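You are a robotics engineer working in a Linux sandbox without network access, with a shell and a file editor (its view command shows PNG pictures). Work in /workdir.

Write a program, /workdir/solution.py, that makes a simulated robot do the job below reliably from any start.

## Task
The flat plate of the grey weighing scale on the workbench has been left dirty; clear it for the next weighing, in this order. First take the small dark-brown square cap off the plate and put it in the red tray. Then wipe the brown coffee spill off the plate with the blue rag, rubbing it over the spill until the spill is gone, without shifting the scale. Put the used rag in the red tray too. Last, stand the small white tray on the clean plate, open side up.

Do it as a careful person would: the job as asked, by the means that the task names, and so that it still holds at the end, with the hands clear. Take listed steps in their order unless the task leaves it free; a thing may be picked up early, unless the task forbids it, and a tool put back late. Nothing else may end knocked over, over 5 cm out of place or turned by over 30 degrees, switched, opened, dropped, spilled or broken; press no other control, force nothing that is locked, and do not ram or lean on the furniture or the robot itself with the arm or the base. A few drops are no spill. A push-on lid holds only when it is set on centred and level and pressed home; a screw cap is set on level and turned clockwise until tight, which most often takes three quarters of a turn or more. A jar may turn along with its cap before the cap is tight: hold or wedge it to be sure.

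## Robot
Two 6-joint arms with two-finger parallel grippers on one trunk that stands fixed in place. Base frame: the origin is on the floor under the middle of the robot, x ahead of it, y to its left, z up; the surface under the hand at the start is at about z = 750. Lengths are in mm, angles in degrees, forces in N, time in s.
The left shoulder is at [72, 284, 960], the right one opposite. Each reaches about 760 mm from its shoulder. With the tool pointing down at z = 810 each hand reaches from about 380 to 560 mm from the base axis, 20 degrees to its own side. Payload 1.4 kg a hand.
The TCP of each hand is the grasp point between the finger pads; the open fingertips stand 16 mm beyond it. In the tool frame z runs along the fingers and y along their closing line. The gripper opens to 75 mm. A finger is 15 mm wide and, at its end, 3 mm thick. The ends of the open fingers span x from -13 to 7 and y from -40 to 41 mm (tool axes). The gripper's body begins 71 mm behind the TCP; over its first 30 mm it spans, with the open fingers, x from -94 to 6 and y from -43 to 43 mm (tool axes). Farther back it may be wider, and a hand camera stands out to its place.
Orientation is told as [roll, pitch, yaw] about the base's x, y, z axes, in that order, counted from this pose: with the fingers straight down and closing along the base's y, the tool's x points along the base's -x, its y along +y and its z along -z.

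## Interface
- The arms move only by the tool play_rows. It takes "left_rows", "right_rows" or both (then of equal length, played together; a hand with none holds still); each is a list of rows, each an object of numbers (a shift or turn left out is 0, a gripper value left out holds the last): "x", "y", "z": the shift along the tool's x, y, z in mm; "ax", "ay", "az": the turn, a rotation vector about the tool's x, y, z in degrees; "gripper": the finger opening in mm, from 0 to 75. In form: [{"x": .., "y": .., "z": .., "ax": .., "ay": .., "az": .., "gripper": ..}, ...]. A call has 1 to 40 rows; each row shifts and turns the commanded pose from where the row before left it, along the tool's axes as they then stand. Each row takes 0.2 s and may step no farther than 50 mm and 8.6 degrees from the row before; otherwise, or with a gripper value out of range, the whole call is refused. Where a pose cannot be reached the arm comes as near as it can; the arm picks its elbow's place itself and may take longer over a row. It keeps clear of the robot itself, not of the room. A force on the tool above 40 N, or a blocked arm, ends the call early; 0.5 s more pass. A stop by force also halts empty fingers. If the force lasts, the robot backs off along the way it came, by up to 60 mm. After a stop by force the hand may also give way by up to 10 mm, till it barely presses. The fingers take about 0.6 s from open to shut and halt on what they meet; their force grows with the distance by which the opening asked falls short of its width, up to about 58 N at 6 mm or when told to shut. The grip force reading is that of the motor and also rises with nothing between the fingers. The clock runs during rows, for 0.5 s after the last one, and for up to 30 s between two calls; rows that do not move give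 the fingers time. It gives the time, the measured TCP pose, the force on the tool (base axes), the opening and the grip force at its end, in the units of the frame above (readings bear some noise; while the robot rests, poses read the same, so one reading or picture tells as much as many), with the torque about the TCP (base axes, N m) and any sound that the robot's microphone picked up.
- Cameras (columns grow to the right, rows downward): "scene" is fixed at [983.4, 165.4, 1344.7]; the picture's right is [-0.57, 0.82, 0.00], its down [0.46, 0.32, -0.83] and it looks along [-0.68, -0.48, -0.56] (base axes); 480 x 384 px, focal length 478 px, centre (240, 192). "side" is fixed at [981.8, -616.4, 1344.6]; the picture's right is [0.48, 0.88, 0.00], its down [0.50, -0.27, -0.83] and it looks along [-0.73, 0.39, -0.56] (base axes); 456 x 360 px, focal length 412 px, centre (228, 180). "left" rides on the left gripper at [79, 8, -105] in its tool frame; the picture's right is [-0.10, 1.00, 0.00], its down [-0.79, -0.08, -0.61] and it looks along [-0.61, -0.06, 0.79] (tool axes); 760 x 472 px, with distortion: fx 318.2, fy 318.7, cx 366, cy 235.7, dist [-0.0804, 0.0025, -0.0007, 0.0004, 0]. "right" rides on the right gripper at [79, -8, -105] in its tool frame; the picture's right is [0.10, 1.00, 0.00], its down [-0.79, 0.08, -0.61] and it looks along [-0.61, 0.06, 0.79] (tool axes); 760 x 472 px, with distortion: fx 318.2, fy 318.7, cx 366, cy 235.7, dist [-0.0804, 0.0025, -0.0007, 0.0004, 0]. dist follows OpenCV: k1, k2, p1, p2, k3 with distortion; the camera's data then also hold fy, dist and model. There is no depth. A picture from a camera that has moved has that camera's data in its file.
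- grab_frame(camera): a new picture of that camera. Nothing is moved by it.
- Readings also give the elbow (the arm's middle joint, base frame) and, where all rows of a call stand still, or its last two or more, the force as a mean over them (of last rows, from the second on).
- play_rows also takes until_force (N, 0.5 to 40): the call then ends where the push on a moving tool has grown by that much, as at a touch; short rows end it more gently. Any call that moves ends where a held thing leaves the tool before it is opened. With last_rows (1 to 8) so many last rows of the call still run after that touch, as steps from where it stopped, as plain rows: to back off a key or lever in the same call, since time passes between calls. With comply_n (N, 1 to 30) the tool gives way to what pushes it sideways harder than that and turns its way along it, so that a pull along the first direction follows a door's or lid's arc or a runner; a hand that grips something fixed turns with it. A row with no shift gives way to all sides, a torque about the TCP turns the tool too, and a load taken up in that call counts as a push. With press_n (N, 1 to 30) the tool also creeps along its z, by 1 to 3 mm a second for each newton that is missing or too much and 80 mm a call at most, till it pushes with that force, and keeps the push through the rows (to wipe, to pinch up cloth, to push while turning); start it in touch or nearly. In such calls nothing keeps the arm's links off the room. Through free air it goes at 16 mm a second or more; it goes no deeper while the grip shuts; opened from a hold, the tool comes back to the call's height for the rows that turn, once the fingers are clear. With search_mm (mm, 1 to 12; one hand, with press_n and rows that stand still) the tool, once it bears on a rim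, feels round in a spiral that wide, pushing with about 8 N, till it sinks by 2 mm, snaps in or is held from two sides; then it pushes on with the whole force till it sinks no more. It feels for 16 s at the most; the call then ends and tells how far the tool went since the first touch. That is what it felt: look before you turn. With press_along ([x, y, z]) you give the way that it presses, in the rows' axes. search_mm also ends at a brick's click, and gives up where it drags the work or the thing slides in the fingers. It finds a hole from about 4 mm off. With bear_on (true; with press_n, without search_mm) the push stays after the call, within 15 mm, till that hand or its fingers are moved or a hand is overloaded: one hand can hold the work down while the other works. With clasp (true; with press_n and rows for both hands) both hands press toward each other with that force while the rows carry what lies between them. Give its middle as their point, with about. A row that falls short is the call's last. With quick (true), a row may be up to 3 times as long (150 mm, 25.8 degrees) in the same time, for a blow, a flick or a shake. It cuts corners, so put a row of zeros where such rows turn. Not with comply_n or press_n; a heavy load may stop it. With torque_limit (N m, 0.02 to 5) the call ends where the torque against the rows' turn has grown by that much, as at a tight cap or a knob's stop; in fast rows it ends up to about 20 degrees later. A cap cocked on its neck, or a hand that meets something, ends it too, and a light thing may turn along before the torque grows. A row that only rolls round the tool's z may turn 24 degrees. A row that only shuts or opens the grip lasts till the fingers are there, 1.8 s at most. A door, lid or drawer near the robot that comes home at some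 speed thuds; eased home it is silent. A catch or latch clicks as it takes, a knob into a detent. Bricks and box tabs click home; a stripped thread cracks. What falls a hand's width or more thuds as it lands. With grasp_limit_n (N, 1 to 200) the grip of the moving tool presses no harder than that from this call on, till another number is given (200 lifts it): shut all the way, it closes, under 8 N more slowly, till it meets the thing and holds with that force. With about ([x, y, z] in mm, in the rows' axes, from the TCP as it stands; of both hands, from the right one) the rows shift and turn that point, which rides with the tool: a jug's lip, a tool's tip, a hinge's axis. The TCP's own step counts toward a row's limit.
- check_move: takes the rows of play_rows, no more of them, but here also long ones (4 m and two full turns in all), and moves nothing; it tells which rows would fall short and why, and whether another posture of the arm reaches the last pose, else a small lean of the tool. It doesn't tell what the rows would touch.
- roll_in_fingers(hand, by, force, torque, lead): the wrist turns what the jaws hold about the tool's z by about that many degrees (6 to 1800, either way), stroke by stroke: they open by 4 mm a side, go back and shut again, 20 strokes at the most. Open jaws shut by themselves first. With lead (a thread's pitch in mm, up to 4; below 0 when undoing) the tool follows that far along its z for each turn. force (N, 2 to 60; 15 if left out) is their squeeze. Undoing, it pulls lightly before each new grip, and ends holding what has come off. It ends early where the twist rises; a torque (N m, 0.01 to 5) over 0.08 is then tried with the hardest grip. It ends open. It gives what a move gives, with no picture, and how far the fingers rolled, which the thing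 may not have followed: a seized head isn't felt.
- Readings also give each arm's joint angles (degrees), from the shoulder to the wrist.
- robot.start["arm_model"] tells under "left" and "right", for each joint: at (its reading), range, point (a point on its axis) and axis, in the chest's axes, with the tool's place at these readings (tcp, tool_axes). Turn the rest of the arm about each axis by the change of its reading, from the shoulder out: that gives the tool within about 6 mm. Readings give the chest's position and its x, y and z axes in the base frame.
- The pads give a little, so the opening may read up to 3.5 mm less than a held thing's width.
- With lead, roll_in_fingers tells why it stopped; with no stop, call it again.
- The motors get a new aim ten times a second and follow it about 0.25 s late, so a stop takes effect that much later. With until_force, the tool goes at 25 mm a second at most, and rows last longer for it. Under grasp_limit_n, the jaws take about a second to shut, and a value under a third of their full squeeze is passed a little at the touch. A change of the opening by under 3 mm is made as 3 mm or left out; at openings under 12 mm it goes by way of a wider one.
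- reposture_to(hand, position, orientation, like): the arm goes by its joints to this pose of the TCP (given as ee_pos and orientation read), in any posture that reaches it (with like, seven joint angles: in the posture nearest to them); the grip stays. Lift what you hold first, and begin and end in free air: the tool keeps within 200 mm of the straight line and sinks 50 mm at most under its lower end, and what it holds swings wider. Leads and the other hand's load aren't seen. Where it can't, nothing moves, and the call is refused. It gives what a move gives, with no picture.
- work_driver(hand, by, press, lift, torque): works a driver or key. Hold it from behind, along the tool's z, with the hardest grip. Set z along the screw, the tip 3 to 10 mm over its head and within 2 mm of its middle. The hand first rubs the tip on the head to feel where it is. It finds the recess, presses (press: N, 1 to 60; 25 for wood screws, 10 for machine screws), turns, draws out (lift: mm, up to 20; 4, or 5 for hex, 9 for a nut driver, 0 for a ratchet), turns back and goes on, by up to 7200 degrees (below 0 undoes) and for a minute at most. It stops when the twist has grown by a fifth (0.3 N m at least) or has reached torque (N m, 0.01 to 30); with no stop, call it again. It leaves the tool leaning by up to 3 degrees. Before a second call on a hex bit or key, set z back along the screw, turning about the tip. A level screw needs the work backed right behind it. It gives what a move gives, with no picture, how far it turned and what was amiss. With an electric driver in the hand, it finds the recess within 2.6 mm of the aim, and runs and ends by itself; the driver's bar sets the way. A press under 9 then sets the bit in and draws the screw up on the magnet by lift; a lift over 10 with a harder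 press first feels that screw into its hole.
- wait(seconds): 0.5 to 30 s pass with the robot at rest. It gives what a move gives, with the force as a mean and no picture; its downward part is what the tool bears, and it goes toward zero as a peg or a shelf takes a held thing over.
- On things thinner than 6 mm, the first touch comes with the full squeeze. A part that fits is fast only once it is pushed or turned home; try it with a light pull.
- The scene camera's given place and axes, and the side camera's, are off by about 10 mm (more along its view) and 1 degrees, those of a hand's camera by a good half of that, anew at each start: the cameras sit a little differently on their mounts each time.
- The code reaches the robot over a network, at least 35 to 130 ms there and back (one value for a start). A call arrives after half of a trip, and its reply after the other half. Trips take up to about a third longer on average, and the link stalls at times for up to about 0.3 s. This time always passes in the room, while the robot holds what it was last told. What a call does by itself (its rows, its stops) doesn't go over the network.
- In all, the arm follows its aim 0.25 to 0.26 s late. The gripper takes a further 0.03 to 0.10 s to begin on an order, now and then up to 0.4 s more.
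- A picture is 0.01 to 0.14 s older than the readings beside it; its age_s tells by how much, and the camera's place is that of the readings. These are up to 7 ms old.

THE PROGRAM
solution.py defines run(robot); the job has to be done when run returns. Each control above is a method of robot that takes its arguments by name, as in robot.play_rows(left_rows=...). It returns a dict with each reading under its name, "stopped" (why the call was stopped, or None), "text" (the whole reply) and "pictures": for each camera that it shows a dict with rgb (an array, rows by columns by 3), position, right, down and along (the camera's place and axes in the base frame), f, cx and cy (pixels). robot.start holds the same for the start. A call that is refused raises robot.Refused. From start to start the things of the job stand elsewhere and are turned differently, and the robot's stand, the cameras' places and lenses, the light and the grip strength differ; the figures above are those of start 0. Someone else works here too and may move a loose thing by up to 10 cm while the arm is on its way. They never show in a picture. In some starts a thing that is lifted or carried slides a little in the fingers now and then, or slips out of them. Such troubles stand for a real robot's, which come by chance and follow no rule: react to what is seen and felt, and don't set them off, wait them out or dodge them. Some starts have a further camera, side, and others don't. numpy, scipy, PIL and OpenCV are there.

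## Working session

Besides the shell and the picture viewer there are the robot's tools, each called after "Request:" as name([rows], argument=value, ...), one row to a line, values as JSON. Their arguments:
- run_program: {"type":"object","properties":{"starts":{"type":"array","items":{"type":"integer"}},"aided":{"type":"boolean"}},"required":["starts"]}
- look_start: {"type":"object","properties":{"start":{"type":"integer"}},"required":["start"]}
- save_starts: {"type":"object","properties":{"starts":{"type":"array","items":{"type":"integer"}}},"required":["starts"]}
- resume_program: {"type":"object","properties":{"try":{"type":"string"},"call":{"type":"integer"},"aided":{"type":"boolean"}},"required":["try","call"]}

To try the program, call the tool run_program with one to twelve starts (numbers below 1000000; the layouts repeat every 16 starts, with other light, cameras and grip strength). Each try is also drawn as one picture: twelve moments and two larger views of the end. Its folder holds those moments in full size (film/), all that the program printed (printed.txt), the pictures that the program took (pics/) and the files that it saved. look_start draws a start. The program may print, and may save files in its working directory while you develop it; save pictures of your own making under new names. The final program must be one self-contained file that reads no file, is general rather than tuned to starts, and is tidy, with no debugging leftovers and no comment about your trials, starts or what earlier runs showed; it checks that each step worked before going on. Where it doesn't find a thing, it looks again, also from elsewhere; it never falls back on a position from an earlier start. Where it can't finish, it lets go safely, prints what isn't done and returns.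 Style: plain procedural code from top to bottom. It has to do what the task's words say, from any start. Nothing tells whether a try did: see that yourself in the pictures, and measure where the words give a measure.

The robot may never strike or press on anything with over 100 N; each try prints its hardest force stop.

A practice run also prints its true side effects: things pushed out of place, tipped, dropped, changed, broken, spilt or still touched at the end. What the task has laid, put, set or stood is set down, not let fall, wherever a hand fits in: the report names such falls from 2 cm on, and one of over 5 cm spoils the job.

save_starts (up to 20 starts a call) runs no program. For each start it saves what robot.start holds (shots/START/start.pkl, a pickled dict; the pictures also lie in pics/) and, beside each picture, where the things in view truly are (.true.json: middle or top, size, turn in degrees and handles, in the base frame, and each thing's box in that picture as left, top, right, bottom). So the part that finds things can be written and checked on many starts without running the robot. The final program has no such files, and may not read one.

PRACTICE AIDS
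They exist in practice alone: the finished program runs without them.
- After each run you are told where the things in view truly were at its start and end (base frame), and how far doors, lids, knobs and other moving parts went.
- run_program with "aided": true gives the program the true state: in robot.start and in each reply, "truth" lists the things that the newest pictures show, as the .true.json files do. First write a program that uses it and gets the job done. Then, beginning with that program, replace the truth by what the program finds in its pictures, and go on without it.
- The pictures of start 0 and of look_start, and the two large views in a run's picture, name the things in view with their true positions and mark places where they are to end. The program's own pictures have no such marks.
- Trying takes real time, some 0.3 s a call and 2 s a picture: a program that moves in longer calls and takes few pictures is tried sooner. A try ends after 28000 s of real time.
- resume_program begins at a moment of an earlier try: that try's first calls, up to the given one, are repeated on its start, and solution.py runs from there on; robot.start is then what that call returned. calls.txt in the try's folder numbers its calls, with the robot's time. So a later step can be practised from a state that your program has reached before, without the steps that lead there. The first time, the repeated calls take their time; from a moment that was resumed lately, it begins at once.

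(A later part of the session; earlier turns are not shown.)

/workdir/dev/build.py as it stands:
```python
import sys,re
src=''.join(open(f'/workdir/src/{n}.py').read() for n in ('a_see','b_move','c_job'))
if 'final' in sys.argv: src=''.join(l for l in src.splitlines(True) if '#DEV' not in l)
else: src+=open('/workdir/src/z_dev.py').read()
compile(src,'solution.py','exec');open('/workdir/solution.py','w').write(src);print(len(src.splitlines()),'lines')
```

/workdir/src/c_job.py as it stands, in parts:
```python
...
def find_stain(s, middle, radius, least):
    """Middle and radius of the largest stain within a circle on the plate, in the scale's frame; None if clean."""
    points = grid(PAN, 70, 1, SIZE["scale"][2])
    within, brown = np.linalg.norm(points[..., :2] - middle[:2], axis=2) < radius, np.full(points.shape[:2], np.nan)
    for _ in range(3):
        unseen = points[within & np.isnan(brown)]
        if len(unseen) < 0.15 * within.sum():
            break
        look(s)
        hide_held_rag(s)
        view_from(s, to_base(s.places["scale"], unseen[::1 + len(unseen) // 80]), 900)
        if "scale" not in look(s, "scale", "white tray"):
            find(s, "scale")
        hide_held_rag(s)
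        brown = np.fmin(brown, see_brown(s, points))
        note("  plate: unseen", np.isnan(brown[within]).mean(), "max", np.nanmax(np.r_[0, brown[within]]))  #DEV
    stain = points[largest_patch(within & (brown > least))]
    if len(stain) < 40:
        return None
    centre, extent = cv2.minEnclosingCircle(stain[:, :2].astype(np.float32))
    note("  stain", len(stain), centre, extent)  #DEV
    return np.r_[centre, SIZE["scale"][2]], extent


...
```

View /workdir/runs/036_start110/film.png

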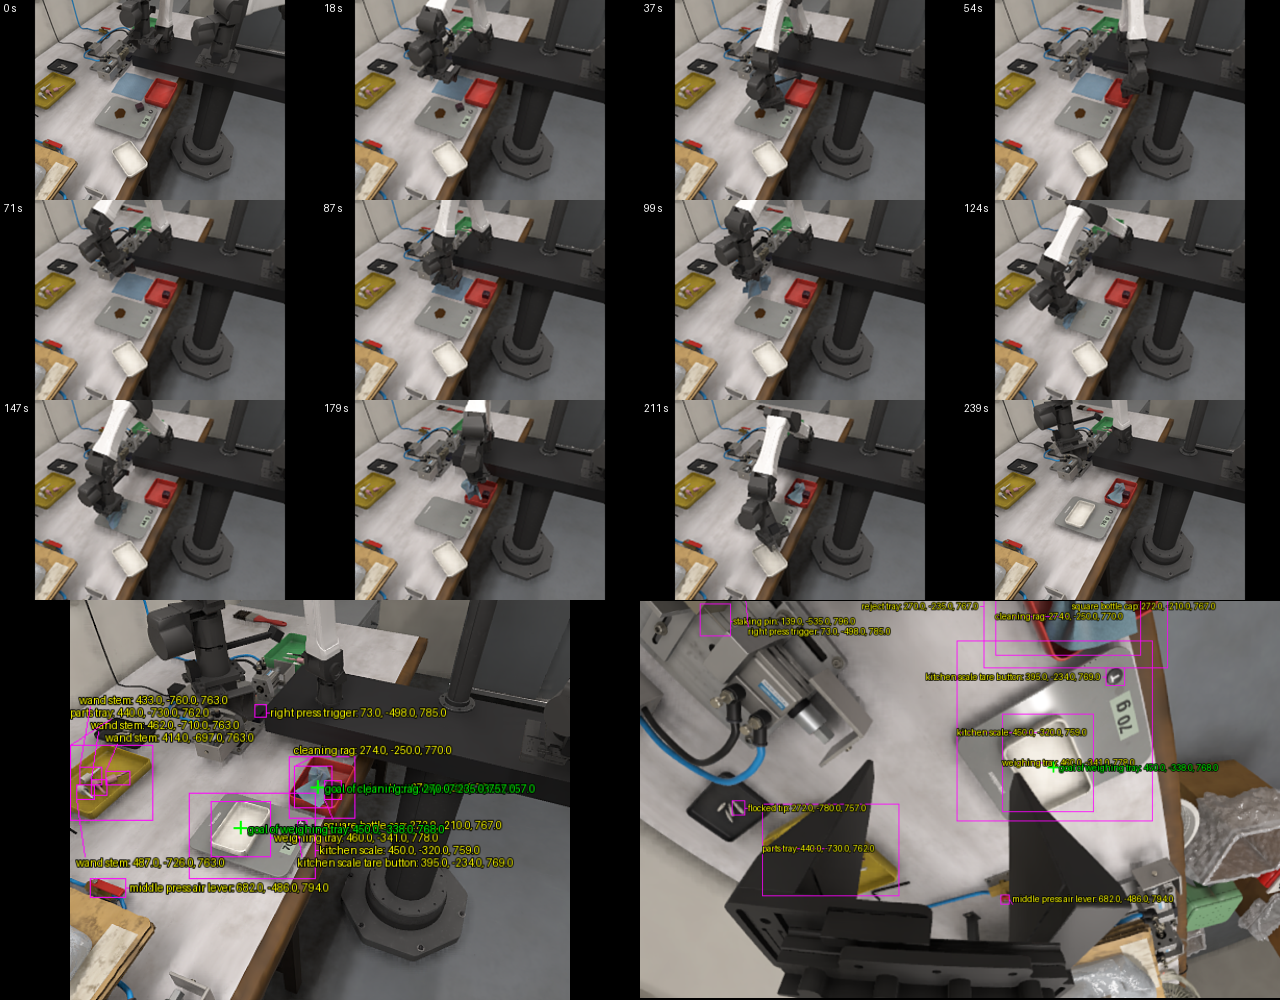

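```bash
cd /workdir && cat dev/sheet.py; for r in runs/036_*; do echo $r $(grep "plate: unseen\|stain\|rag in tray" $r/log.txt | sed 's/ plate: unseen/ u/; s/\(\.[0-9][0-9][0-9]\)[0-9]*/\1/g' | tr -s ' ' | tr '\n' '|'); done; fs=""; for r in runs/036_*; do n=$(ls $r/s[0-9]*.png | tail -1 | sed 's/.*\/s//; s/.png//'); fs="$fs $r/k$n.png"; done; python3 dev/sheet.py 3 0.6 $fs
```

```text
import cv2,numpy as np,sys,glob
def sheet(ims,cols,out,scale=1.0,labels=None):
    ims=[cv2.resize(i,None,fx=scale,fy=scale,interpolation=cv2.INTER_AREA if scale<1 else cv2.INTER_CUBIC) for i in ims]
    h=max(i.shape[0] for i in ims);w=max(i.shape[1] for i in ims)
    rows=(len(ims)+cols-1)//cols
    M=np.zeros((rows*h,cols*w,3),np.uint8)
    for k,i in enumerate(ims):
        i=np.ascontiguousarray(i)
        cv2.putText(i,str(labels[k] if labels else k),(4,16),0,0.5,(0,255,255),1)
        M[k//cols*h:k//cols*h+i.shape[0],k%cols*w:k%cols*w+i.shape[1]]=i
    cv2.imwrite(out,M)
if __name__=='__main__':
    cols=int(sys.argv[1]);sc=float(sys.argv[2]);fs=sys.argv[3:]
    sheet([cv2.imread(f) for f in fs],cols,'dev/t.png',sc,[f.split('/')[-1][:-4] for f in fs])
runs/036_start100 u 0.021 max 0.100| stain 1957 (-1.586, 32.228) 28.596| u 0.055 max 0.020| rag in tray 1271 0| u 0.003 max 0.060|
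runs/036_start103 u 0.253 max 0.100| u 0.107 max 0.100| stain 1934 (-2.0, 33.0) 28.284| u 0.039 max 0.015| rag in tray 1017 0| u 0.188 max 0.006| u 0.067 max 0.007|
runs/036_start105 u 0.074 max 0.100| stain 1950 (-1.516, 32.161) 28.658| u 0.004 max 0.023| rag in tray 1143 0| u 0.142 max 0.016|
runs/036_start107 u 0.173 max 0.100| u 0.085 max 0.100| stain 1275 (-2.965, 28.353) 27.068| u 0.0 max 0.017| rag in tray 1124 0| u 0.233 max 0.006| u 0.0 max 0.006|
runs/036_start108 u 0.000 max 0.100| stain 1936 (-2.879, 33.228) 28.436| u 0.0 max 0.015| rag in tray 1638 0| u 0.001 max 0.014|
runs/036_start110 u 0.0 max 0.100| stain 1948 (-2.0, 33.625) 28.379| u 0.195 max 0.011| u 0.0 max 0.020| rag in tray 1442 42| u 0.0 max 0.016|
runs/036_start111 u 0.156 max 0.100| u 0.036 max 0.100| stain 1910 (-2.0, 32.5) 28.218| u 0.006 max 0.017| rag in tray 1623 0| u 0.147 max 0.013|
runs/036_start113 u 0.091 max 0.100| stain 1920 (-1.040, 32.948) 28.237| u 0.042 max 0.017| rag in tray 1327 0| u 0.087 max 0.021|
runs/036_start114 u 0.118 max 0.100| stain 1941 (-1.919, 33.0) 28.363| u 0.0 max 0.014| rag in tray 1208 0| u 0.123 max 0.010|
runs/036_start129 u 0.156 max 0.100| u 0.097 max 0.100| stain 1620 (-4.949, 32.252) 26.252| u 0.0 max 0.050| stain 282 (16.5, 29.5) 17.846| u 0.004 max 0.011| rag in tray 768 0| u 0.270 max 0.016| u 0.113 max 0.014|
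```

View /workdir/dev/t.png

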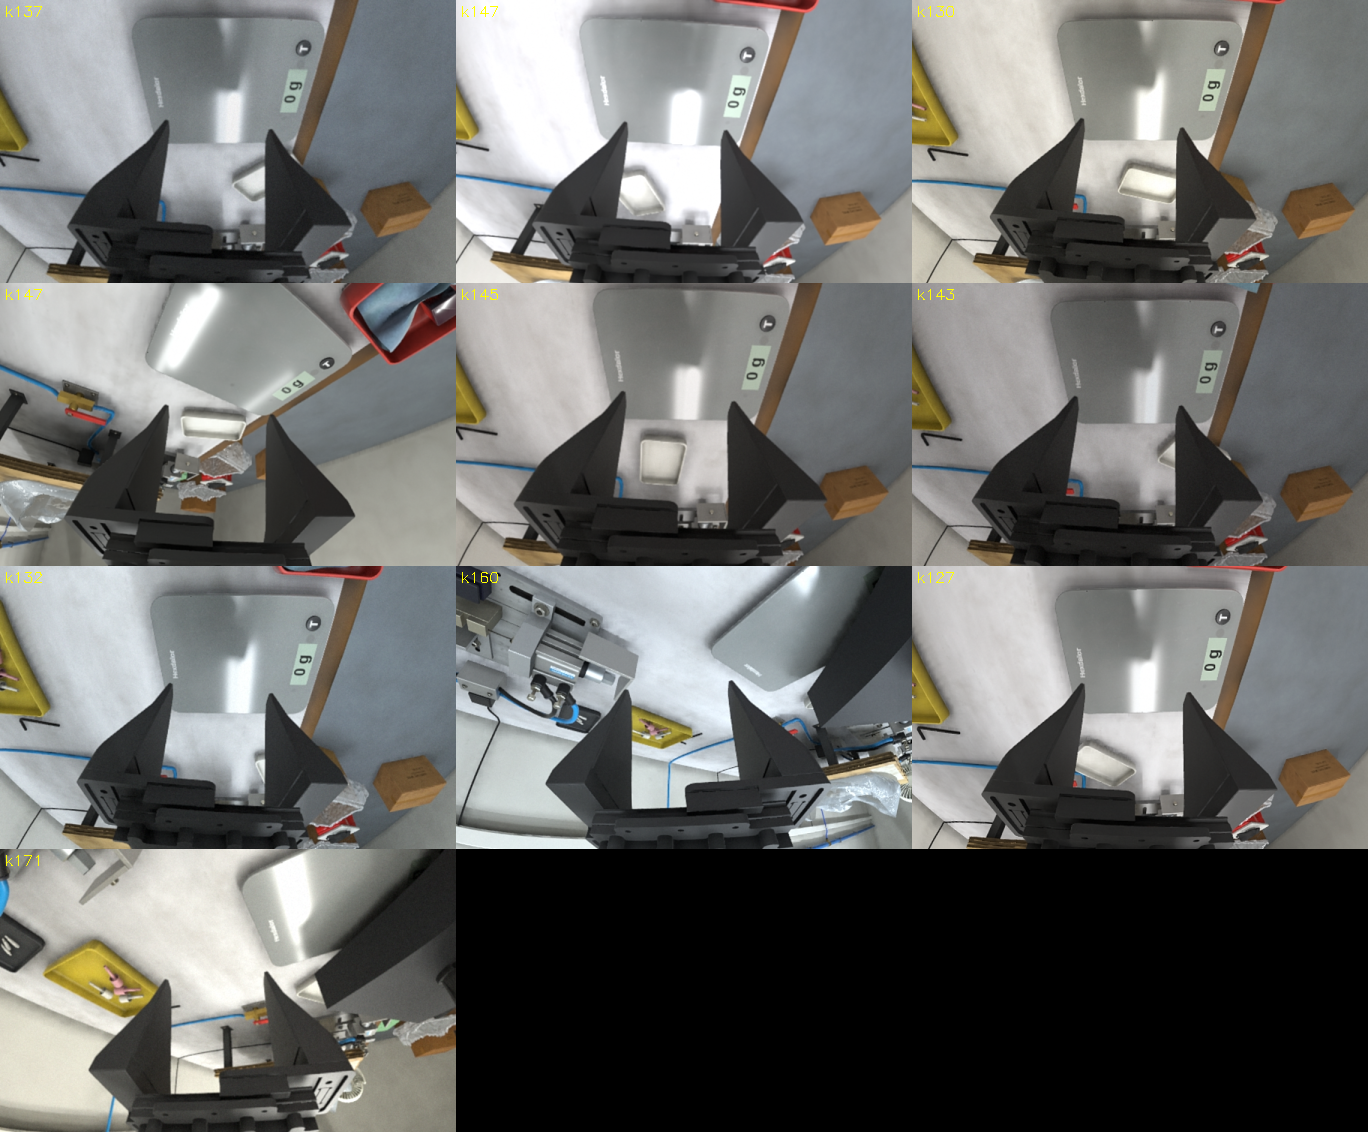

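```bash
cd /workdir && python3 dev/build.py final && wc -l solution.py && grep -n -i -E "DEV|debug|open\(|imwrite|savez|pickle|truth|start [0-9]|trial|run [0-9]|layout" solution.py | head -30; python3 -m pyflakes solution.py 2>&1 | head; md5sum solution.py
```

```text
1458 lines
1458 solution.py
442:    name, view, trials, fits = "red tray", s.view, [], []
449:            trials.append((score, guess))
450:    for score, guess in sorted(trials, key=lambda trial: -trial[0])[:4]:
python3.13: No module named pyflakes
958605668661e3d35d192e3f19ecfad1  solution.py
```

```bash
cd /workdir && sed -n 1,520p solution.py
```

```text
"""Clear the scale: cap into the red tray, wipe the spill, rag into the red tray, white tray onto the plate.

One arm does the job.  Its hand camera matches outlines of known size, which gives the places of the
things and the offsets of the arm's soft joints at once.  Every grasp is aimed anew from close by, and
every step is checked in a picture.  Lengths are in mm, angles in degrees, in the base frame.
"""
import re
from types import SimpleNamespace

import cv2
import numpy as np
from scipy.ndimage import gaussian_filter1d
from scipy.optimize import least_squares
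from scipy.spatial.transform import Rotation

BENCH = 750.0
PLATE = BENCH + 18
PAN = np.array([0.0, 18.0, 0.0])
UP = np.array([0.0, 0.0, 1.0])
DOWN = np.diag([-1.0, 1.0, -1.0])
BEAM = np.array([[-70.0, -430.0, 797.0], [170.0, 430.0, 865.0]])  # the robot's own cross beam
BULK = np.array([(-94, -43, -71), (-94, 43, -71), (6, -52, -71), (6, 52, -71), (100, -22, -90), (100, 22, -90),
                 (-45, -45, -190), (-45, 45, -190)], float)  # corners of gripper, camera and wrist, in tool axes
FINGER = np.array([(x, y, z) for z, back, thick in ((16, -13, 3), (6, -20, 5), (-4, -28, 8), (-14, -35, 11),
                                                    (-24, -43, 15), (-34, -50, 17), (-44, -58, 20))
                   for x, y in ((7, 0), (7, thick), (-3, thick), (back, 0), (back, 3))], float)
RAG_HEIGHT = BENCH + 145  # a rag that hangs from the hand at this height clears the trays
WORK_RADIUS = 295  # the bench round the scale is free this far
TRIES = 6

# Length, width and height.  A thing's pose is x, y, z of its foot, two tilts and its yaw.
SIZE = {"scale": (170, 220, 18), "red tray": (150, 110, 35), "white tray": (125, 80, 20),
        "cap": (31, 27, 26), "rag": (157, 157, 2), "spill": (50, 50, 0)}
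SYMMETRY = {"scale": 360, "red tray": 180, "white tray": 180, "cap": 90, "rag": 90, "spill": 1}

# Lower and upper bounds on brightness, log(red / green) and log(blue / green), and how soft they are.
COLOURS = {"grey": ((-1.2, -0.07, -0.07), (9, 0.05, 0.06), (0.3, 0.04, 0.04)),
           "white": ((-0.6, -0.04, -0.11), (9, 0.07, 0.03), (0.3, 0.04, 0.04)),
           "green": ((-1.2, -0.16, -0.15), (9, -0.045, -0.04), (0.3, 0.04, 0.04)),
           "blue": ((-1.7, -0.36, 0.04), (9, -0.105, 0.23), (0.3, 0.04, 0.04)),
           "brown": ((-9, 0.2, -0.9), (-0.5, 0.55, -0.2), (0.3, 0.1, 0.1)),
           "red": ((-9, 0.5, -0.3), (9, 9, 0.25), (0.3, 0.2, 0.2)),
           "maroon": ((-9, 0.09, 0.015), (9, 0.48, 0.3), (0.3, 0.06, 0.06))}

# The estimate: offsets of the joints, turn and shift of the camera on its mount, poses of things, shift of the arm.
JOINTS, MOUNT_TURN, MOUNT_SHIFT = slice(0, 7), slice(7, 10), slice(10, 13)
SLOT = {"scale": slice(13, 19), "red tray": slice(19, 25), "white tray": slice(25, 31)}
ARM_SHIFT = slice(31, 34)


class Setback(Exception):
    """An attempt went wrong; it may be tried again."""


class OutOfReach(Setback):
    """The arm has no way to a place."""


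# ---------------------------------------------------------------- geometry

def turn(vector):
    return cv2.Rodrigues(np.radians(np.array(vector, float)))[0]


def turn_vector(axes):
    return Rotation.from_matrix(axes).as_rotvec(degrees=True)


def wrap(angle, period=360.0):
    return (angle + period / 2) % period - period / 2


def bearing(vector):
    return np.degrees(np.arctan2(vector[1], vector[0]))


def heading(angle):
    return np.array([np.cos(np.radians(angle)), np.sin(np.radians(angle)), 0.0])


def thing_axes(pose):
    return turn([pose[3], pose[4], 0]) @ turn([0, 0, pose[5]])


def to_base(pose, points):
    return np.asarray(points) @ thing_axes(pose).T + pose[:3]


def to_thing(pose, points):
    return (np.asarray(points) - pose[:3]) @ thing_axes(pose)


def inside(name, pose, points, margin=0.0):
    """Whether the points lie over the thing, at least the margin within its outline."""
    return np.all(np.abs(to_thing(pose, points)[..., :2]) < np.array(SIZE[name][:2]) / 2 - margin, axis=-1)


def under_beam(points):
    return np.all((points[:, :2] > BEAM[0, :2]) & (points[:, :2] < BEAM[1, :2]), axis=1)


def outline(length, width, radius, step, middle=(0, 0)):
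    """Points round a rounded rectangle, and their outward normals."""
    points, normals = [], []
    for quarter in range(4):
        out, along = heading(90 * quarter), heading(90 * quarter + 90)
        depth, half = np.array((length, width) if quarter % 2 == 0 else (width, length)) / 2 - radius
        straight, bent = round(2 * half / step), round(np.pi / 2 * radius / step)
        for k in range(straight):
            points.append((depth + radius) * out + half * ((2 * k + 1) / straight - 1) * along)
            normals.append(out)
        for k in range(bent):
            normals.append(heading(90 * (quarter + (k + 0.5) / bent)))
            points.append(depth * out + half * along + radius * normals[-1])
    return np.array(points) + [*middle, 0], np.array(normals)


def patch(length, width, count, middle=(0, 0)):
    """Points over a rectangle; they have no normals."""
    steps = np.linspace(-0.5, 0.5, count)
    points = np.array([[middle[0] + length * a, middle[1] + width * b, 0] for a in steps for b in steps])
    return points, 0 * points


# What is seen in the plane of each thing's top.
MARKS = {
    "scale": [("step", *outline(170, 220, 20, 10)), ("green", *outline(60, 24, 0, 6, (0, -86))),
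              ("dark", *outline(18, 18, 9, 3.5, (55, -86))), ("grey", *patch(130, 150, 3, (0, 20)))],
    "red tray": [("red rim", *outline(147, 107, 11, 8)), ("red", *patch(130, 90, 5))],
    "white tray": [("white rim", *outline(122.5, 77.5, 11, 6)), ("white", *patch(95, 50, 4))],
    "cap": [("step", *outline(31, 27, 0, 5)), ("maroon", *outline(31, 27, 0, 5)), ("maroon", *patch(23, 19, 5))],
    "rag": [("blue", *outline(157, 157, 0, 16)), ("blue", *patch(135, 135, 6))],
    "spill": [("brown", *patch(20, 20, 4)), ("grey", outline(80, 80, 40, 16)[0], np.zeros((16, 3)))],
}


# ---------------------------------------------------------------- pictures

def colour_planes(rgb):
    """Brightness, log(red / green) and log(blue / green) of a picture."""
    log = np.log(cv2.GaussianBlur(rgb.astype(np.float32), (0, 0), 0.7) + 10)
    return np.dstack([log.mean(axis=2), log[..., 0] - log[..., 1], log[..., 2] - log[..., 1]])


def bench_colour(planes):
    """The colour that a picture gives to the bright, nearly grey bench."""
    grey = planes[(planes[..., 0] < 5.55) & (np.abs(planes[..., 1:]).max(axis=2) < 0.25)]
    return np.median(grey[grey[:, 0] >= np.percentile(grey[:, 0], 85)], axis=0)


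def make_view(picture, tint=None):
    """A picture in colours counted from the bench's, with its camera.  Hidden pixels are NaN."""
    planes = colour_planes(picture["rgb"])
    bench = bench_colour(planes)
    if tint is not None:
        bench[1:] = tint
    planes -= bench
    planes[[0, -1]] = planes[:, [0, -1]] = np.nan
    axes = np.array([picture["right"], picture["down"], picture["along"]], float).T
    told = np.array(picture["position"], float), Rotation.from_matrix(axes).as_matrix()
    return SimpleNamespace(picture=picture, planes=planes, tint=bench[1:], told=told, eye=told)


def project(view, points):
    local = (points - view.eye[0]) @ view.eye[1]
    flat = local[..., :2] / np.maximum(local[..., 2:], 1e-3)
    squared = np.minimum((flat ** 2).sum(axis=-1, keepdims=True), 3.5)
    lens = view.picture
    k1, k2 = lens.get("dist", (0, 0))[:2]
    bent = flat * (1 + k1 * squared + k2 * squared ** 2)
    return bent * [lens["f"], lens.get("fy", lens["f"])] + [lens["cx"], lens["cy"]]


def sample(view, points):
    """The colours at a two-dimensional array of points; NaN where they are hidden, also behind the beam."""
    pixels = np.clip(project(view, points), -9, 9999).astype(np.float32)
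    colours = cv2.remap(view.planes, pixels, None, cv2.INTER_LINEAR, borderMode=cv2.BORDER_REPLICATE)
    low, high = ((corner - view.eye[0]) / (points - view.eye[0] + 1e-6) for corner in BEAM + [[-6], [6]])
    enter, leave = np.minimum(low, high).max(axis=-1), np.maximum(low, high).min(axis=-1)
    colours[np.maximum(enter, 0) < np.minimum(leave, 1)] = np.nan
    return colours


def hide(view, points, border):
    """Blank out the hull of some points."""
    hull = cv2.convexHull(np.clip(project(view, points), -3000, 3000).astype(np.int32))
    mask = cv2.fillConvexPoly(np.zeros(view.planes.shape[:2], np.uint8), hull, 1)
    view.planes[cv2.dilate(mask, np.ones((2 * border + 1,) * 2)) > 0] = np.nan


def grid(middle, span, step, z):
    steps = np.arange(-round(span / step), round(span / step) + 1) * step
    x, y = np.meshgrid(middle[0] + steps, middle[1] + steps)
    return np.dstack([x, y, np.full_like(x, z)])


def likeness(colour, planes):
    """From 0 to 1, how well the pixels match a colour."""
    low, high, soft = np.float32(COLOURS[colour])
    return np.clip((np.minimum(planes - low, high - planes) / soft).min(axis=-1) + 0.5, 0, 1)


def edge_strength(kind, facing, deep, inner, on, outer, far):
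    """How clearly five samples across an outline show an edge of that kind; from 1 on it is clear.

    A step has to be sharp, unlike a shadow; where the side wall faces the camera, it is darker than the top."""
    if kind == "step":
        across, before, after = np.linalg.norm([inner - outer, deep - inner, outer - far], axis=-1)
        return (np.where(facing, (inner - outer)[..., 0], across) - 0.8 * (before + after)) / 0.1
    if kind == "dark":
        return (outer - inner)[..., 0] / 0.2
    if kind == "white rim":
        return (2 * on - inner - outer)[..., 0] / 0.16
    if kind == "red rim":
        return (2 * on - inner - outer) @ np.float32([1, 1.3, 0]) / 0.2
    return 1.5 * (likeness(kind, inner) - likeness(kind, outer)) + 0 * on[..., 0]


def search(view, name, middle, span, foot, yaws, step):
    """Slide and turn a thing's marks over the picture.  Gives the best score (at most 1) and its pose."""
    margin = int(np.hypot(*SIZE[name][:2]) / 2 / step) + 2
    points = grid(middle, (round(span / step) + margin) * step, step, foot + SIZE[name][2])
    size = len(points) - 2 * margin
    on = sample(view, points)
    across = max(2.5, step, 1.5 * np.linalg.norm(points[margin, margin] - view.eye[0]) / view.picture["f"])
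    near, far = ([cv2.warpAffine(on, np.c_[np.eye(2), -distance / step * heading(22.5 * k)[:2]], on.shape[:2],
                                 borderMode=cv2.BORDER_REPLICATE) for k in range(16)]
                 for distance in (across, 2 * across))
    layers = []
    for kind, marks, normals in MARKS[name]:
        if normals.any():
            edges = [edge_strength(kind, (view.eye[0] - points) @ heading(22.5 * k) > 0,
                                   far[k - 8], near[k - 8], on, near[k], far[k]) for k in range(16)]
            maps = [np.clip(edges[k] - np.clip(edges[k - 4], 0, None), 0, 1) for k in range(16)]
            maps = [(np.nan_to_num(m), np.isfinite(m)) for m in maps]
            maps = [(cv2.dilate(m, np.ones((3, 3))) * 1.5 + m * 0.5 - 0.8) * seen / 1.2 for m, seen in maps]
        else:
            maps = [np.nan_to_num(2 * likeness(kind, on) - 1.5) * 2] * 16
        layers.append((marks, np.degrees(np.arctan2(normals[:, 1], normals[:, 0])), maps))
    count = sum(len(marks) for marks, _, _ in layers)
    astray = np.linalg.norm(grid((0, 0), span, step, 0), axis=2).astype(np.float32) / span
    best_score, best_pose = -np.inf, None
    for yaw in yaws:
        total = -0.03 * count * astray
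        for marks, angles, maps in layers:
            shifts = np.rint(marks @ turn([0, 0, yaw]).T / step).astype(int) + margin
            for (x, y, _), k in zip(shifts, np.rint((angles + yaw) / 22.5).astype(int) % 16):
                total += maps[k][y:y + size, x:x + size]
        row, column = np.unravel_index(total.argmax(), total.shape)
        if total[row, column] > best_score:
            best_score = total[row, column]
            best_pose = np.array([*points[row + margin, column + margin, :2], foot, 0, 0, yaw], float)
    return best_score / count, best_pose


def match_edges(view, name, pose, reach):
    """Look across a thing's outlines for the nearest edges, so many third-widths of the probe each way."""
    found = []
    for kind, marks, normals in MARKS[name]:
        if not normals.any():
            continue
        marks = marks + SIZE[name][2] * UP
        points, out = to_base(pose, marks), normals @ thing_axes(pose).T
        probe = np.maximum(2.2, 1.6 * np.linalg.norm(points - view.eye[0], axis=1) / view.picture["f"])
        steps = np.arange(-reach - 6, reach + 7)
        line = points[:, None] + (steps * probe[:, None] / 3)[..., None] * out[:, None]
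        planes = sample(view, line)
        facing = ((view.eye[0] - points) * out).sum(axis=1, keepdims=True) > 0
        strength = edge_strength(kind, facing, *(planes[:, k:k + 2 * reach + 1] for k in range(0, 13, 3)))
        seen = np.isfinite(strength[:, reach - 2:reach + 3]).all(axis=1)
        strength = gaussian_filter1d(np.nan_to_num(strength), 1.3, axis=1)
        best = np.argmax(np.arcsinh(strength) * np.exp(-0.5 * (steps[6:-6] / reach) ** 2), axis=1)
        rows = np.arange(len(best))
        good = seen & (strength[rows, best] > 0.35) & (best > 0) & (best < 2 * reach)
        found.append((marks, normals, (line[rows, best + 6] - view.eye[0]) @ view.eye[1], probe, seen, good))
    return SimpleNamespace(**dict(zip(("marks", "normals", "rays", "probe", "seen", "good"),
                                      map(np.concatenate, zip(*found)))))


def edge_misfit(edges, eye, pose):
    """How far the matched edges lie from the outlines, in units of their uncertainty."""
    origin, rays = to_thing(pose, eye[0]), edges.rays @ eye[1].T @ thing_axes(pose)
    hits = origin + rays * ((edges.marks[:, 2] - origin[2]) / rays[:, 2])[:, None]
    return (((hits - edges.marks) * edges.normals).sum(axis=1) / (0.45 * edges.probe))[edges.good]


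def find_fingertips(rgb, hand):
    """The pixels of the two open fingertips, each as a dark wedge with a blunt end, and how clear they are."""
    light = np.log(cv2.GaussianBlur(rgb.astype(np.float32), (0, 0), 0.7).mean(axis=2) + 40)
    wedge = np.array([(-3 - 0.05 * k, k, -1, 0) for k in range(2, 30, 3)]
                     + [(3 + 0.78 * k, k, 0.79, -0.61) for k in range(1, 23, 2)]
                     + [(k, 0, 0, -1) for k in np.linspace(-2, 2, 6)])
    tips, scores = [], []
    for side in (-1, 1):
        middle = np.array([366 + 85 * side, 200])
        axes = turn([0, 0, 5.6 if hand == "right" else -5.6])[:2, :2] * [side, 1]
        total = 0
        for point, normal in zip(wedge[:, :2], wedge[:, 2:]):
            outer, inner = (cv2.getRectSubPix(light, (91, 91), (middle + axes @ (point + d * normal)).tolist())
                            for d in (1.5, -1.5))
            total = total + np.tanh((outer - inner) / 0.6) / len(wedge)
        total = cv2.resize(total, None, fx=4, fy=4, interpolation=cv2.INTER_CUBIC)
        _, score, _, peak = cv2.minMaxLoc(total)
        tips.append(middle + (np.array(peak) + 0.5) / 4 - 45.5)
        scores.append(score)
    return np.array(tips), min(scores)


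# ---------------------------------------------------------------- the estimate of arm and things

def read_pose(s):
    axes = Rotation.from_euler("xyz", s.reading[s.hand + "_orientation"], degrees=True).as_matrix() @ DOWN
    return np.array(s.reading[s.hand + "_ee_pos"], float), axes


def arm_chain(s, angles):
    """The rigid motion of the hand from the model's posture to these joint angles."""
    shift, axes = np.array(s.reading["chest position"], float), np.eye(3)
    for axis, point, at, angle in zip(s.arm["axis"], s.arm["point"], s.arm["at"], angles):
        joint = turn(np.multiply(axis, angle - at))
        shift, axes = shift + axes @ (point - joint @ point), axes @ joint
    return shift, axes


def hand_pose(s, state=None):
    """Where the hand truly is: its reading, moved by the offsets of the joints."""
    angles, state = np.array(s.reading[s.hand + "_joint angles"], float), s.state if state is None else state
    shift, axes = arm_chain(s, angles)
    true_shift, true_axes = arm_chain(s, angles + state[JOINTS])
    position, tool = read_pose(s)
    error = true_axes @ axes.T
    return true_shift + error @ (position - shift) + state[ARM_SHIFT], error @ tool


def camera_pose(s, view, state):
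    """Where the hand camera truly is."""
    (read_position, read_axes), (position, axes) = read_pose(s), hand_pose(s, state)
    mount = axes @ turn(state[MOUNT_TURN]) @ read_axes.T
    return position + axes @ state[MOUNT_SHIFT] + mount @ (view.told[0] - read_position), mount @ view.told[1]


def update(s, guess, misfit):
    """The state and covariance that best fit both the estimate so far and a new measurement."""
    weight = np.linalg.inv(np.linalg.cholesky(s.covariance))
    fit = least_squares(lambda x: np.r_[np.arcsinh(misfit(guess + x)), weight @ (guess + x - s.state)],
                        np.zeros(len(guess)), method="lm", max_nfev=400)
    return guess + fit.x, np.linalg.inv(fit.jac.T @ fit.jac)


def loosen(s, part, spread):
    s.covariance[part, part] += np.diag(np.square(spread))


def hide_fingers(s, view):
    """Blank out the fingers and the gripper's body."""
    position, axes = hand_pose(s)
    half = s.reading[s.hand + "_finger_gap"] / 2
    finger = np.array([(7, 0, 17), (7, 3, 17), (-13, 0, 16), (-35, 0, -60), (7, 0, -71), (7, 22, -71), (7, 20, -45)])
    for side in (-1, 1):
        hide(view, ((finger + [0, half, 0]) * [1, side, 1]) @ axes.T + position, 4)
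    body = np.array([(x, y, z) for x in (-20, 8) for y in (-62, 62) for z in (-65, -110)])
    hide(view, body @ axes.T + position, 4)


def hide_held_rag(s):
    """A used rag is not blue all over, so blank out all the room in which it hangs."""
    if s.held == "rag":
        position, axes = hand_pose(s)
        strip = np.array([(x, y, 16) for x in (-50, 55) for y in (-40, 40)]) @ axes.T + position
        hide(s.view, np.r_[strip, strip - 100 * UP], 0)


def fit_things(s, view, guess, names):
    """Refine camera and things together.  Gives state, covariance and the share of each outline that fits."""
    for reach in (9, 6, 4):
        edges = {name: match_edges(view, name, guess[SLOT[name]], reach) for name in names}

        def misfit(state):
            eye = camera_pose(s, view, state)
            return np.concatenate([edge_misfit(edges[name], eye, state[SLOT[name]]) for name in names]
                                  + [(hand_pose(s, state)[0] - read_pose(s)[0]) / 20])

        guess, covariance = update(s, guess, misfit)
        view.eye = camera_pose(s, view, guess)
    fitting = {name: np.sum(np.abs(edge_misfit(edges[name], view.eye, guess[SLOT[name]])) < 1) for name in names}
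    return guess, covariance, {name: (fitting[name] / len(e.seen), e.seen.mean()) for name, e in edges.items()}


def start_estimate(s, hand):
    """Begin with an arm: its hand may be tilted by several degrees, but lies near its reading."""
    s.hand, s.arm = hand, s.robot.start["arm_model"][hand]
    (position, s.commanded), s.angles = read_pose(s), np.array(s.reading[hand + "_joint angles"], float)
    s.places, s.tint, s.held, s.load = {}, None, None, None
    s.state = np.zeros(34)
    s.covariance = np.diag(np.square([2, 3, 0.01, 4, 5, 3, 2.5] + [0.6] * 3 + [7] * 3 + [1] * 18 + [25] * 3))
    s.state, s.covariance = update(s, s.state, lambda state: (hand_pose(s, state)[0] - position) / 7)


def set_thing(s, name, pose, level=True):
    """Start afresh with a thing's pose; its height and tilt are left open unless it stands level."""
    part = SLOT[name]
    s.state[part] = pose
    s.covariance[part, :] = s.covariance[:, part] = 0
    loosen(s, part, [60, 60, 0.3, 0.2, 0.2, 20] if level else [60, 60, 10, 8, 8, 20])


def take_view(s):
    """A new picture from the working hand, with the rag and what is held blanked out.

    The joints' offsets drift as the joints turn."""
    angles = np.array(s.reading[s.hand + "_joint angles"], float)
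    loosen(s, JOINTS, np.minimum(0.1 + 0.1 * np.sqrt(np.abs(angles - s.angles)), 0.6))
    s.angles = angles
    view = s.view = make_view(s.robot.grab_frame(camera=s.hand)["pictures"][s.hand], s.tint)
    view.eye, (position, axes) = camera_pose(s, view, s.state), hand_pose(s)
    view.mount = (view.eye[0] - position) @ axes, axes.T @ view.eye[1]
    hide_fingers(s, view)
    view.with_loose = view.planes.copy()
    if s.load is not None:
        hide(view, s.load @ axes.T + position, 6)
    blue = (np.nan_to_num(likeness("blue", view.planes)) > 0.5).astype(np.uint8)
    view.planes[cv2.dilate(cv2.erode(blue, np.ones((7, 7))), np.ones((13, 13))) > 0] = np.nan
    return view


def seat_camera(s, view, rgb):
    """Learn how the camera sits on the hand from where it sees the open fingertips."""
    pixels, score = find_fingertips(rgb, s.hand)

    def misfit(state):
        position, axes = hand_pose(s, state)
        view.eye = camera_pose(s, view, state)
        return (project(view, np.array([(6, -39, 15.5), (6, 39, 15.5)]) @ axes.T + position) - pixels).ravel() / 1.5

    if score > 0.5:
        s.state, s.covariance = update(s, s.state, misfit)
    return score > 0.5


def lock_on(s, spot):
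    """Find the red tray near a spot while the hand's true tilt is still unknown by several degrees."""
    name, view, trials, fits = "red tray", s.view, [], []
    for pitch in np.arange(-9, 10, 3):
        for roll in np.arange(-6, 7, 3):
            guess = s.state.copy()
            guess[MOUNT_TURN] += [roll, pitch, 0]
            view.eye = camera_pose(s, view, guess)
            score, guess[SLOT[name]] = search(view, name, spot, 180, BENCH, np.arange(0, 180, 6), 4)
            trials.append((score, guess))
    for score, guess in sorted(trials, key=lambda trial: -trial[0])[:4]:
        set_thing(s, name, guess[SLOT[name]])
        view.eye = camera_pose(s, view, guess)
        fits.append(fit_things(s, view, guess, [name]))
    state, covariance, shares = max(fits, key=lambda fit: np.dot(fit[2][name], (3, -2)))
    fitting, seen = shares[name]
    if fitting > max(0.55, 0.85 * seen):
        s.state, s.covariance, s.tint = state, covariance, view.tint
        s.places[name] = state[SLOT[name]].copy()
    return fitting, state[SLOT[name]][:3]


def visible_share(view, points):
    return np.isfinite(sample(view, points[None])[0, :, 0]).mean()


def marks_of(name, pose):
    return to_base(pose, np.concatenate([marks for _, marks, _ in MARKS[name]]) + SIZE[name][2] * UP)


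def ground(s, points, margin=0.0):
    """The height of the bench, the scale or the trays under some points."""
    height = np.full(len(points), BENCH)
    for name in SLOT.keys() & s.places.keys():
        pose = s.places[name]
        over = inside(name, pose, points, -margin)
        if name != "scale":
            height[over] = np.maximum(height[over], pose[2] + 3)
            over &= ~inside(name, pose, points, margin + 3)
        height[over] = np.maximum(height[over], pose[2] + SIZE[name][2])
    return height


def uncertainty(s, view, name):
    """By how much the camera may well see a thing off its estimated place."""
    def seen_at(state):
        position, axes = camera_pose(s, view, state)
        return (state[SLOT[name]][:3] - position) @ axes

    return np.linalg.norm([seen_at(s.state + step) for step in np.linalg.cholesky(s.covariance).T] - seen_at(s.state))


def search_thing(s, view, name, wanted):
    """Where the picture shows the scale or a tray, and whether that is a new place; None if it doesn't."""
    last, score, best = s.places.get(name), -1, None
    if last is not None:
        span = np.clip(2.5 * uncertainty(s, view, name), 20, 50)
        score, pose = search(view, name, last, span, last[2], last[5] + np.arange(-6, 7, 2), 2)
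        pose[3:5] = last[3:5]
        seen = visible_share(view, marks_of(name, last))
        if seen >= 0.15 and score >= (0 if name == "scale" else 0.3 * seen):
            best = pose, False
    if wanted:
        middle, span, least = (s.middle, 340, 0.45) if last is None else (last, 150, 0.45)
        if name == "scale":
            spill_score, spill = search(view, "spill", middle, span, PLATE, [0], 3)
            middle, span = (spill, 70) if spill_score > 0.45 else (middle, span)
            least = 0.17 if last is None or spill_score > 0.45 else 0.36
        for foot in (BENCH, PLATE) if name == "white tray" else (BENCH,):
            wide_score, pose = search(view, name, middle, span, foot, np.arange(0, SYMMETRY[name], 3), 2.5)
            seen, uncovered = visible_share(view, marks_of(name, pose)), 1 - under_beam(marks_of(name, pose)).mean()
            needed, possible = max(least, 0.4 * seen), True
            if name == "white tray":
                needed = min(needed, max(0.2, 0.65 * seen, 0.55 * uncovered))
                possible = inside("scale", s.places["scale"], pose[:3]) == (foot == PLATE)
            if possible and wide_score > max(needed, score + 0.1):
                score, best = wide_score - 0.1, (pose, True)
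    return best


def look(s, *wanted):
```

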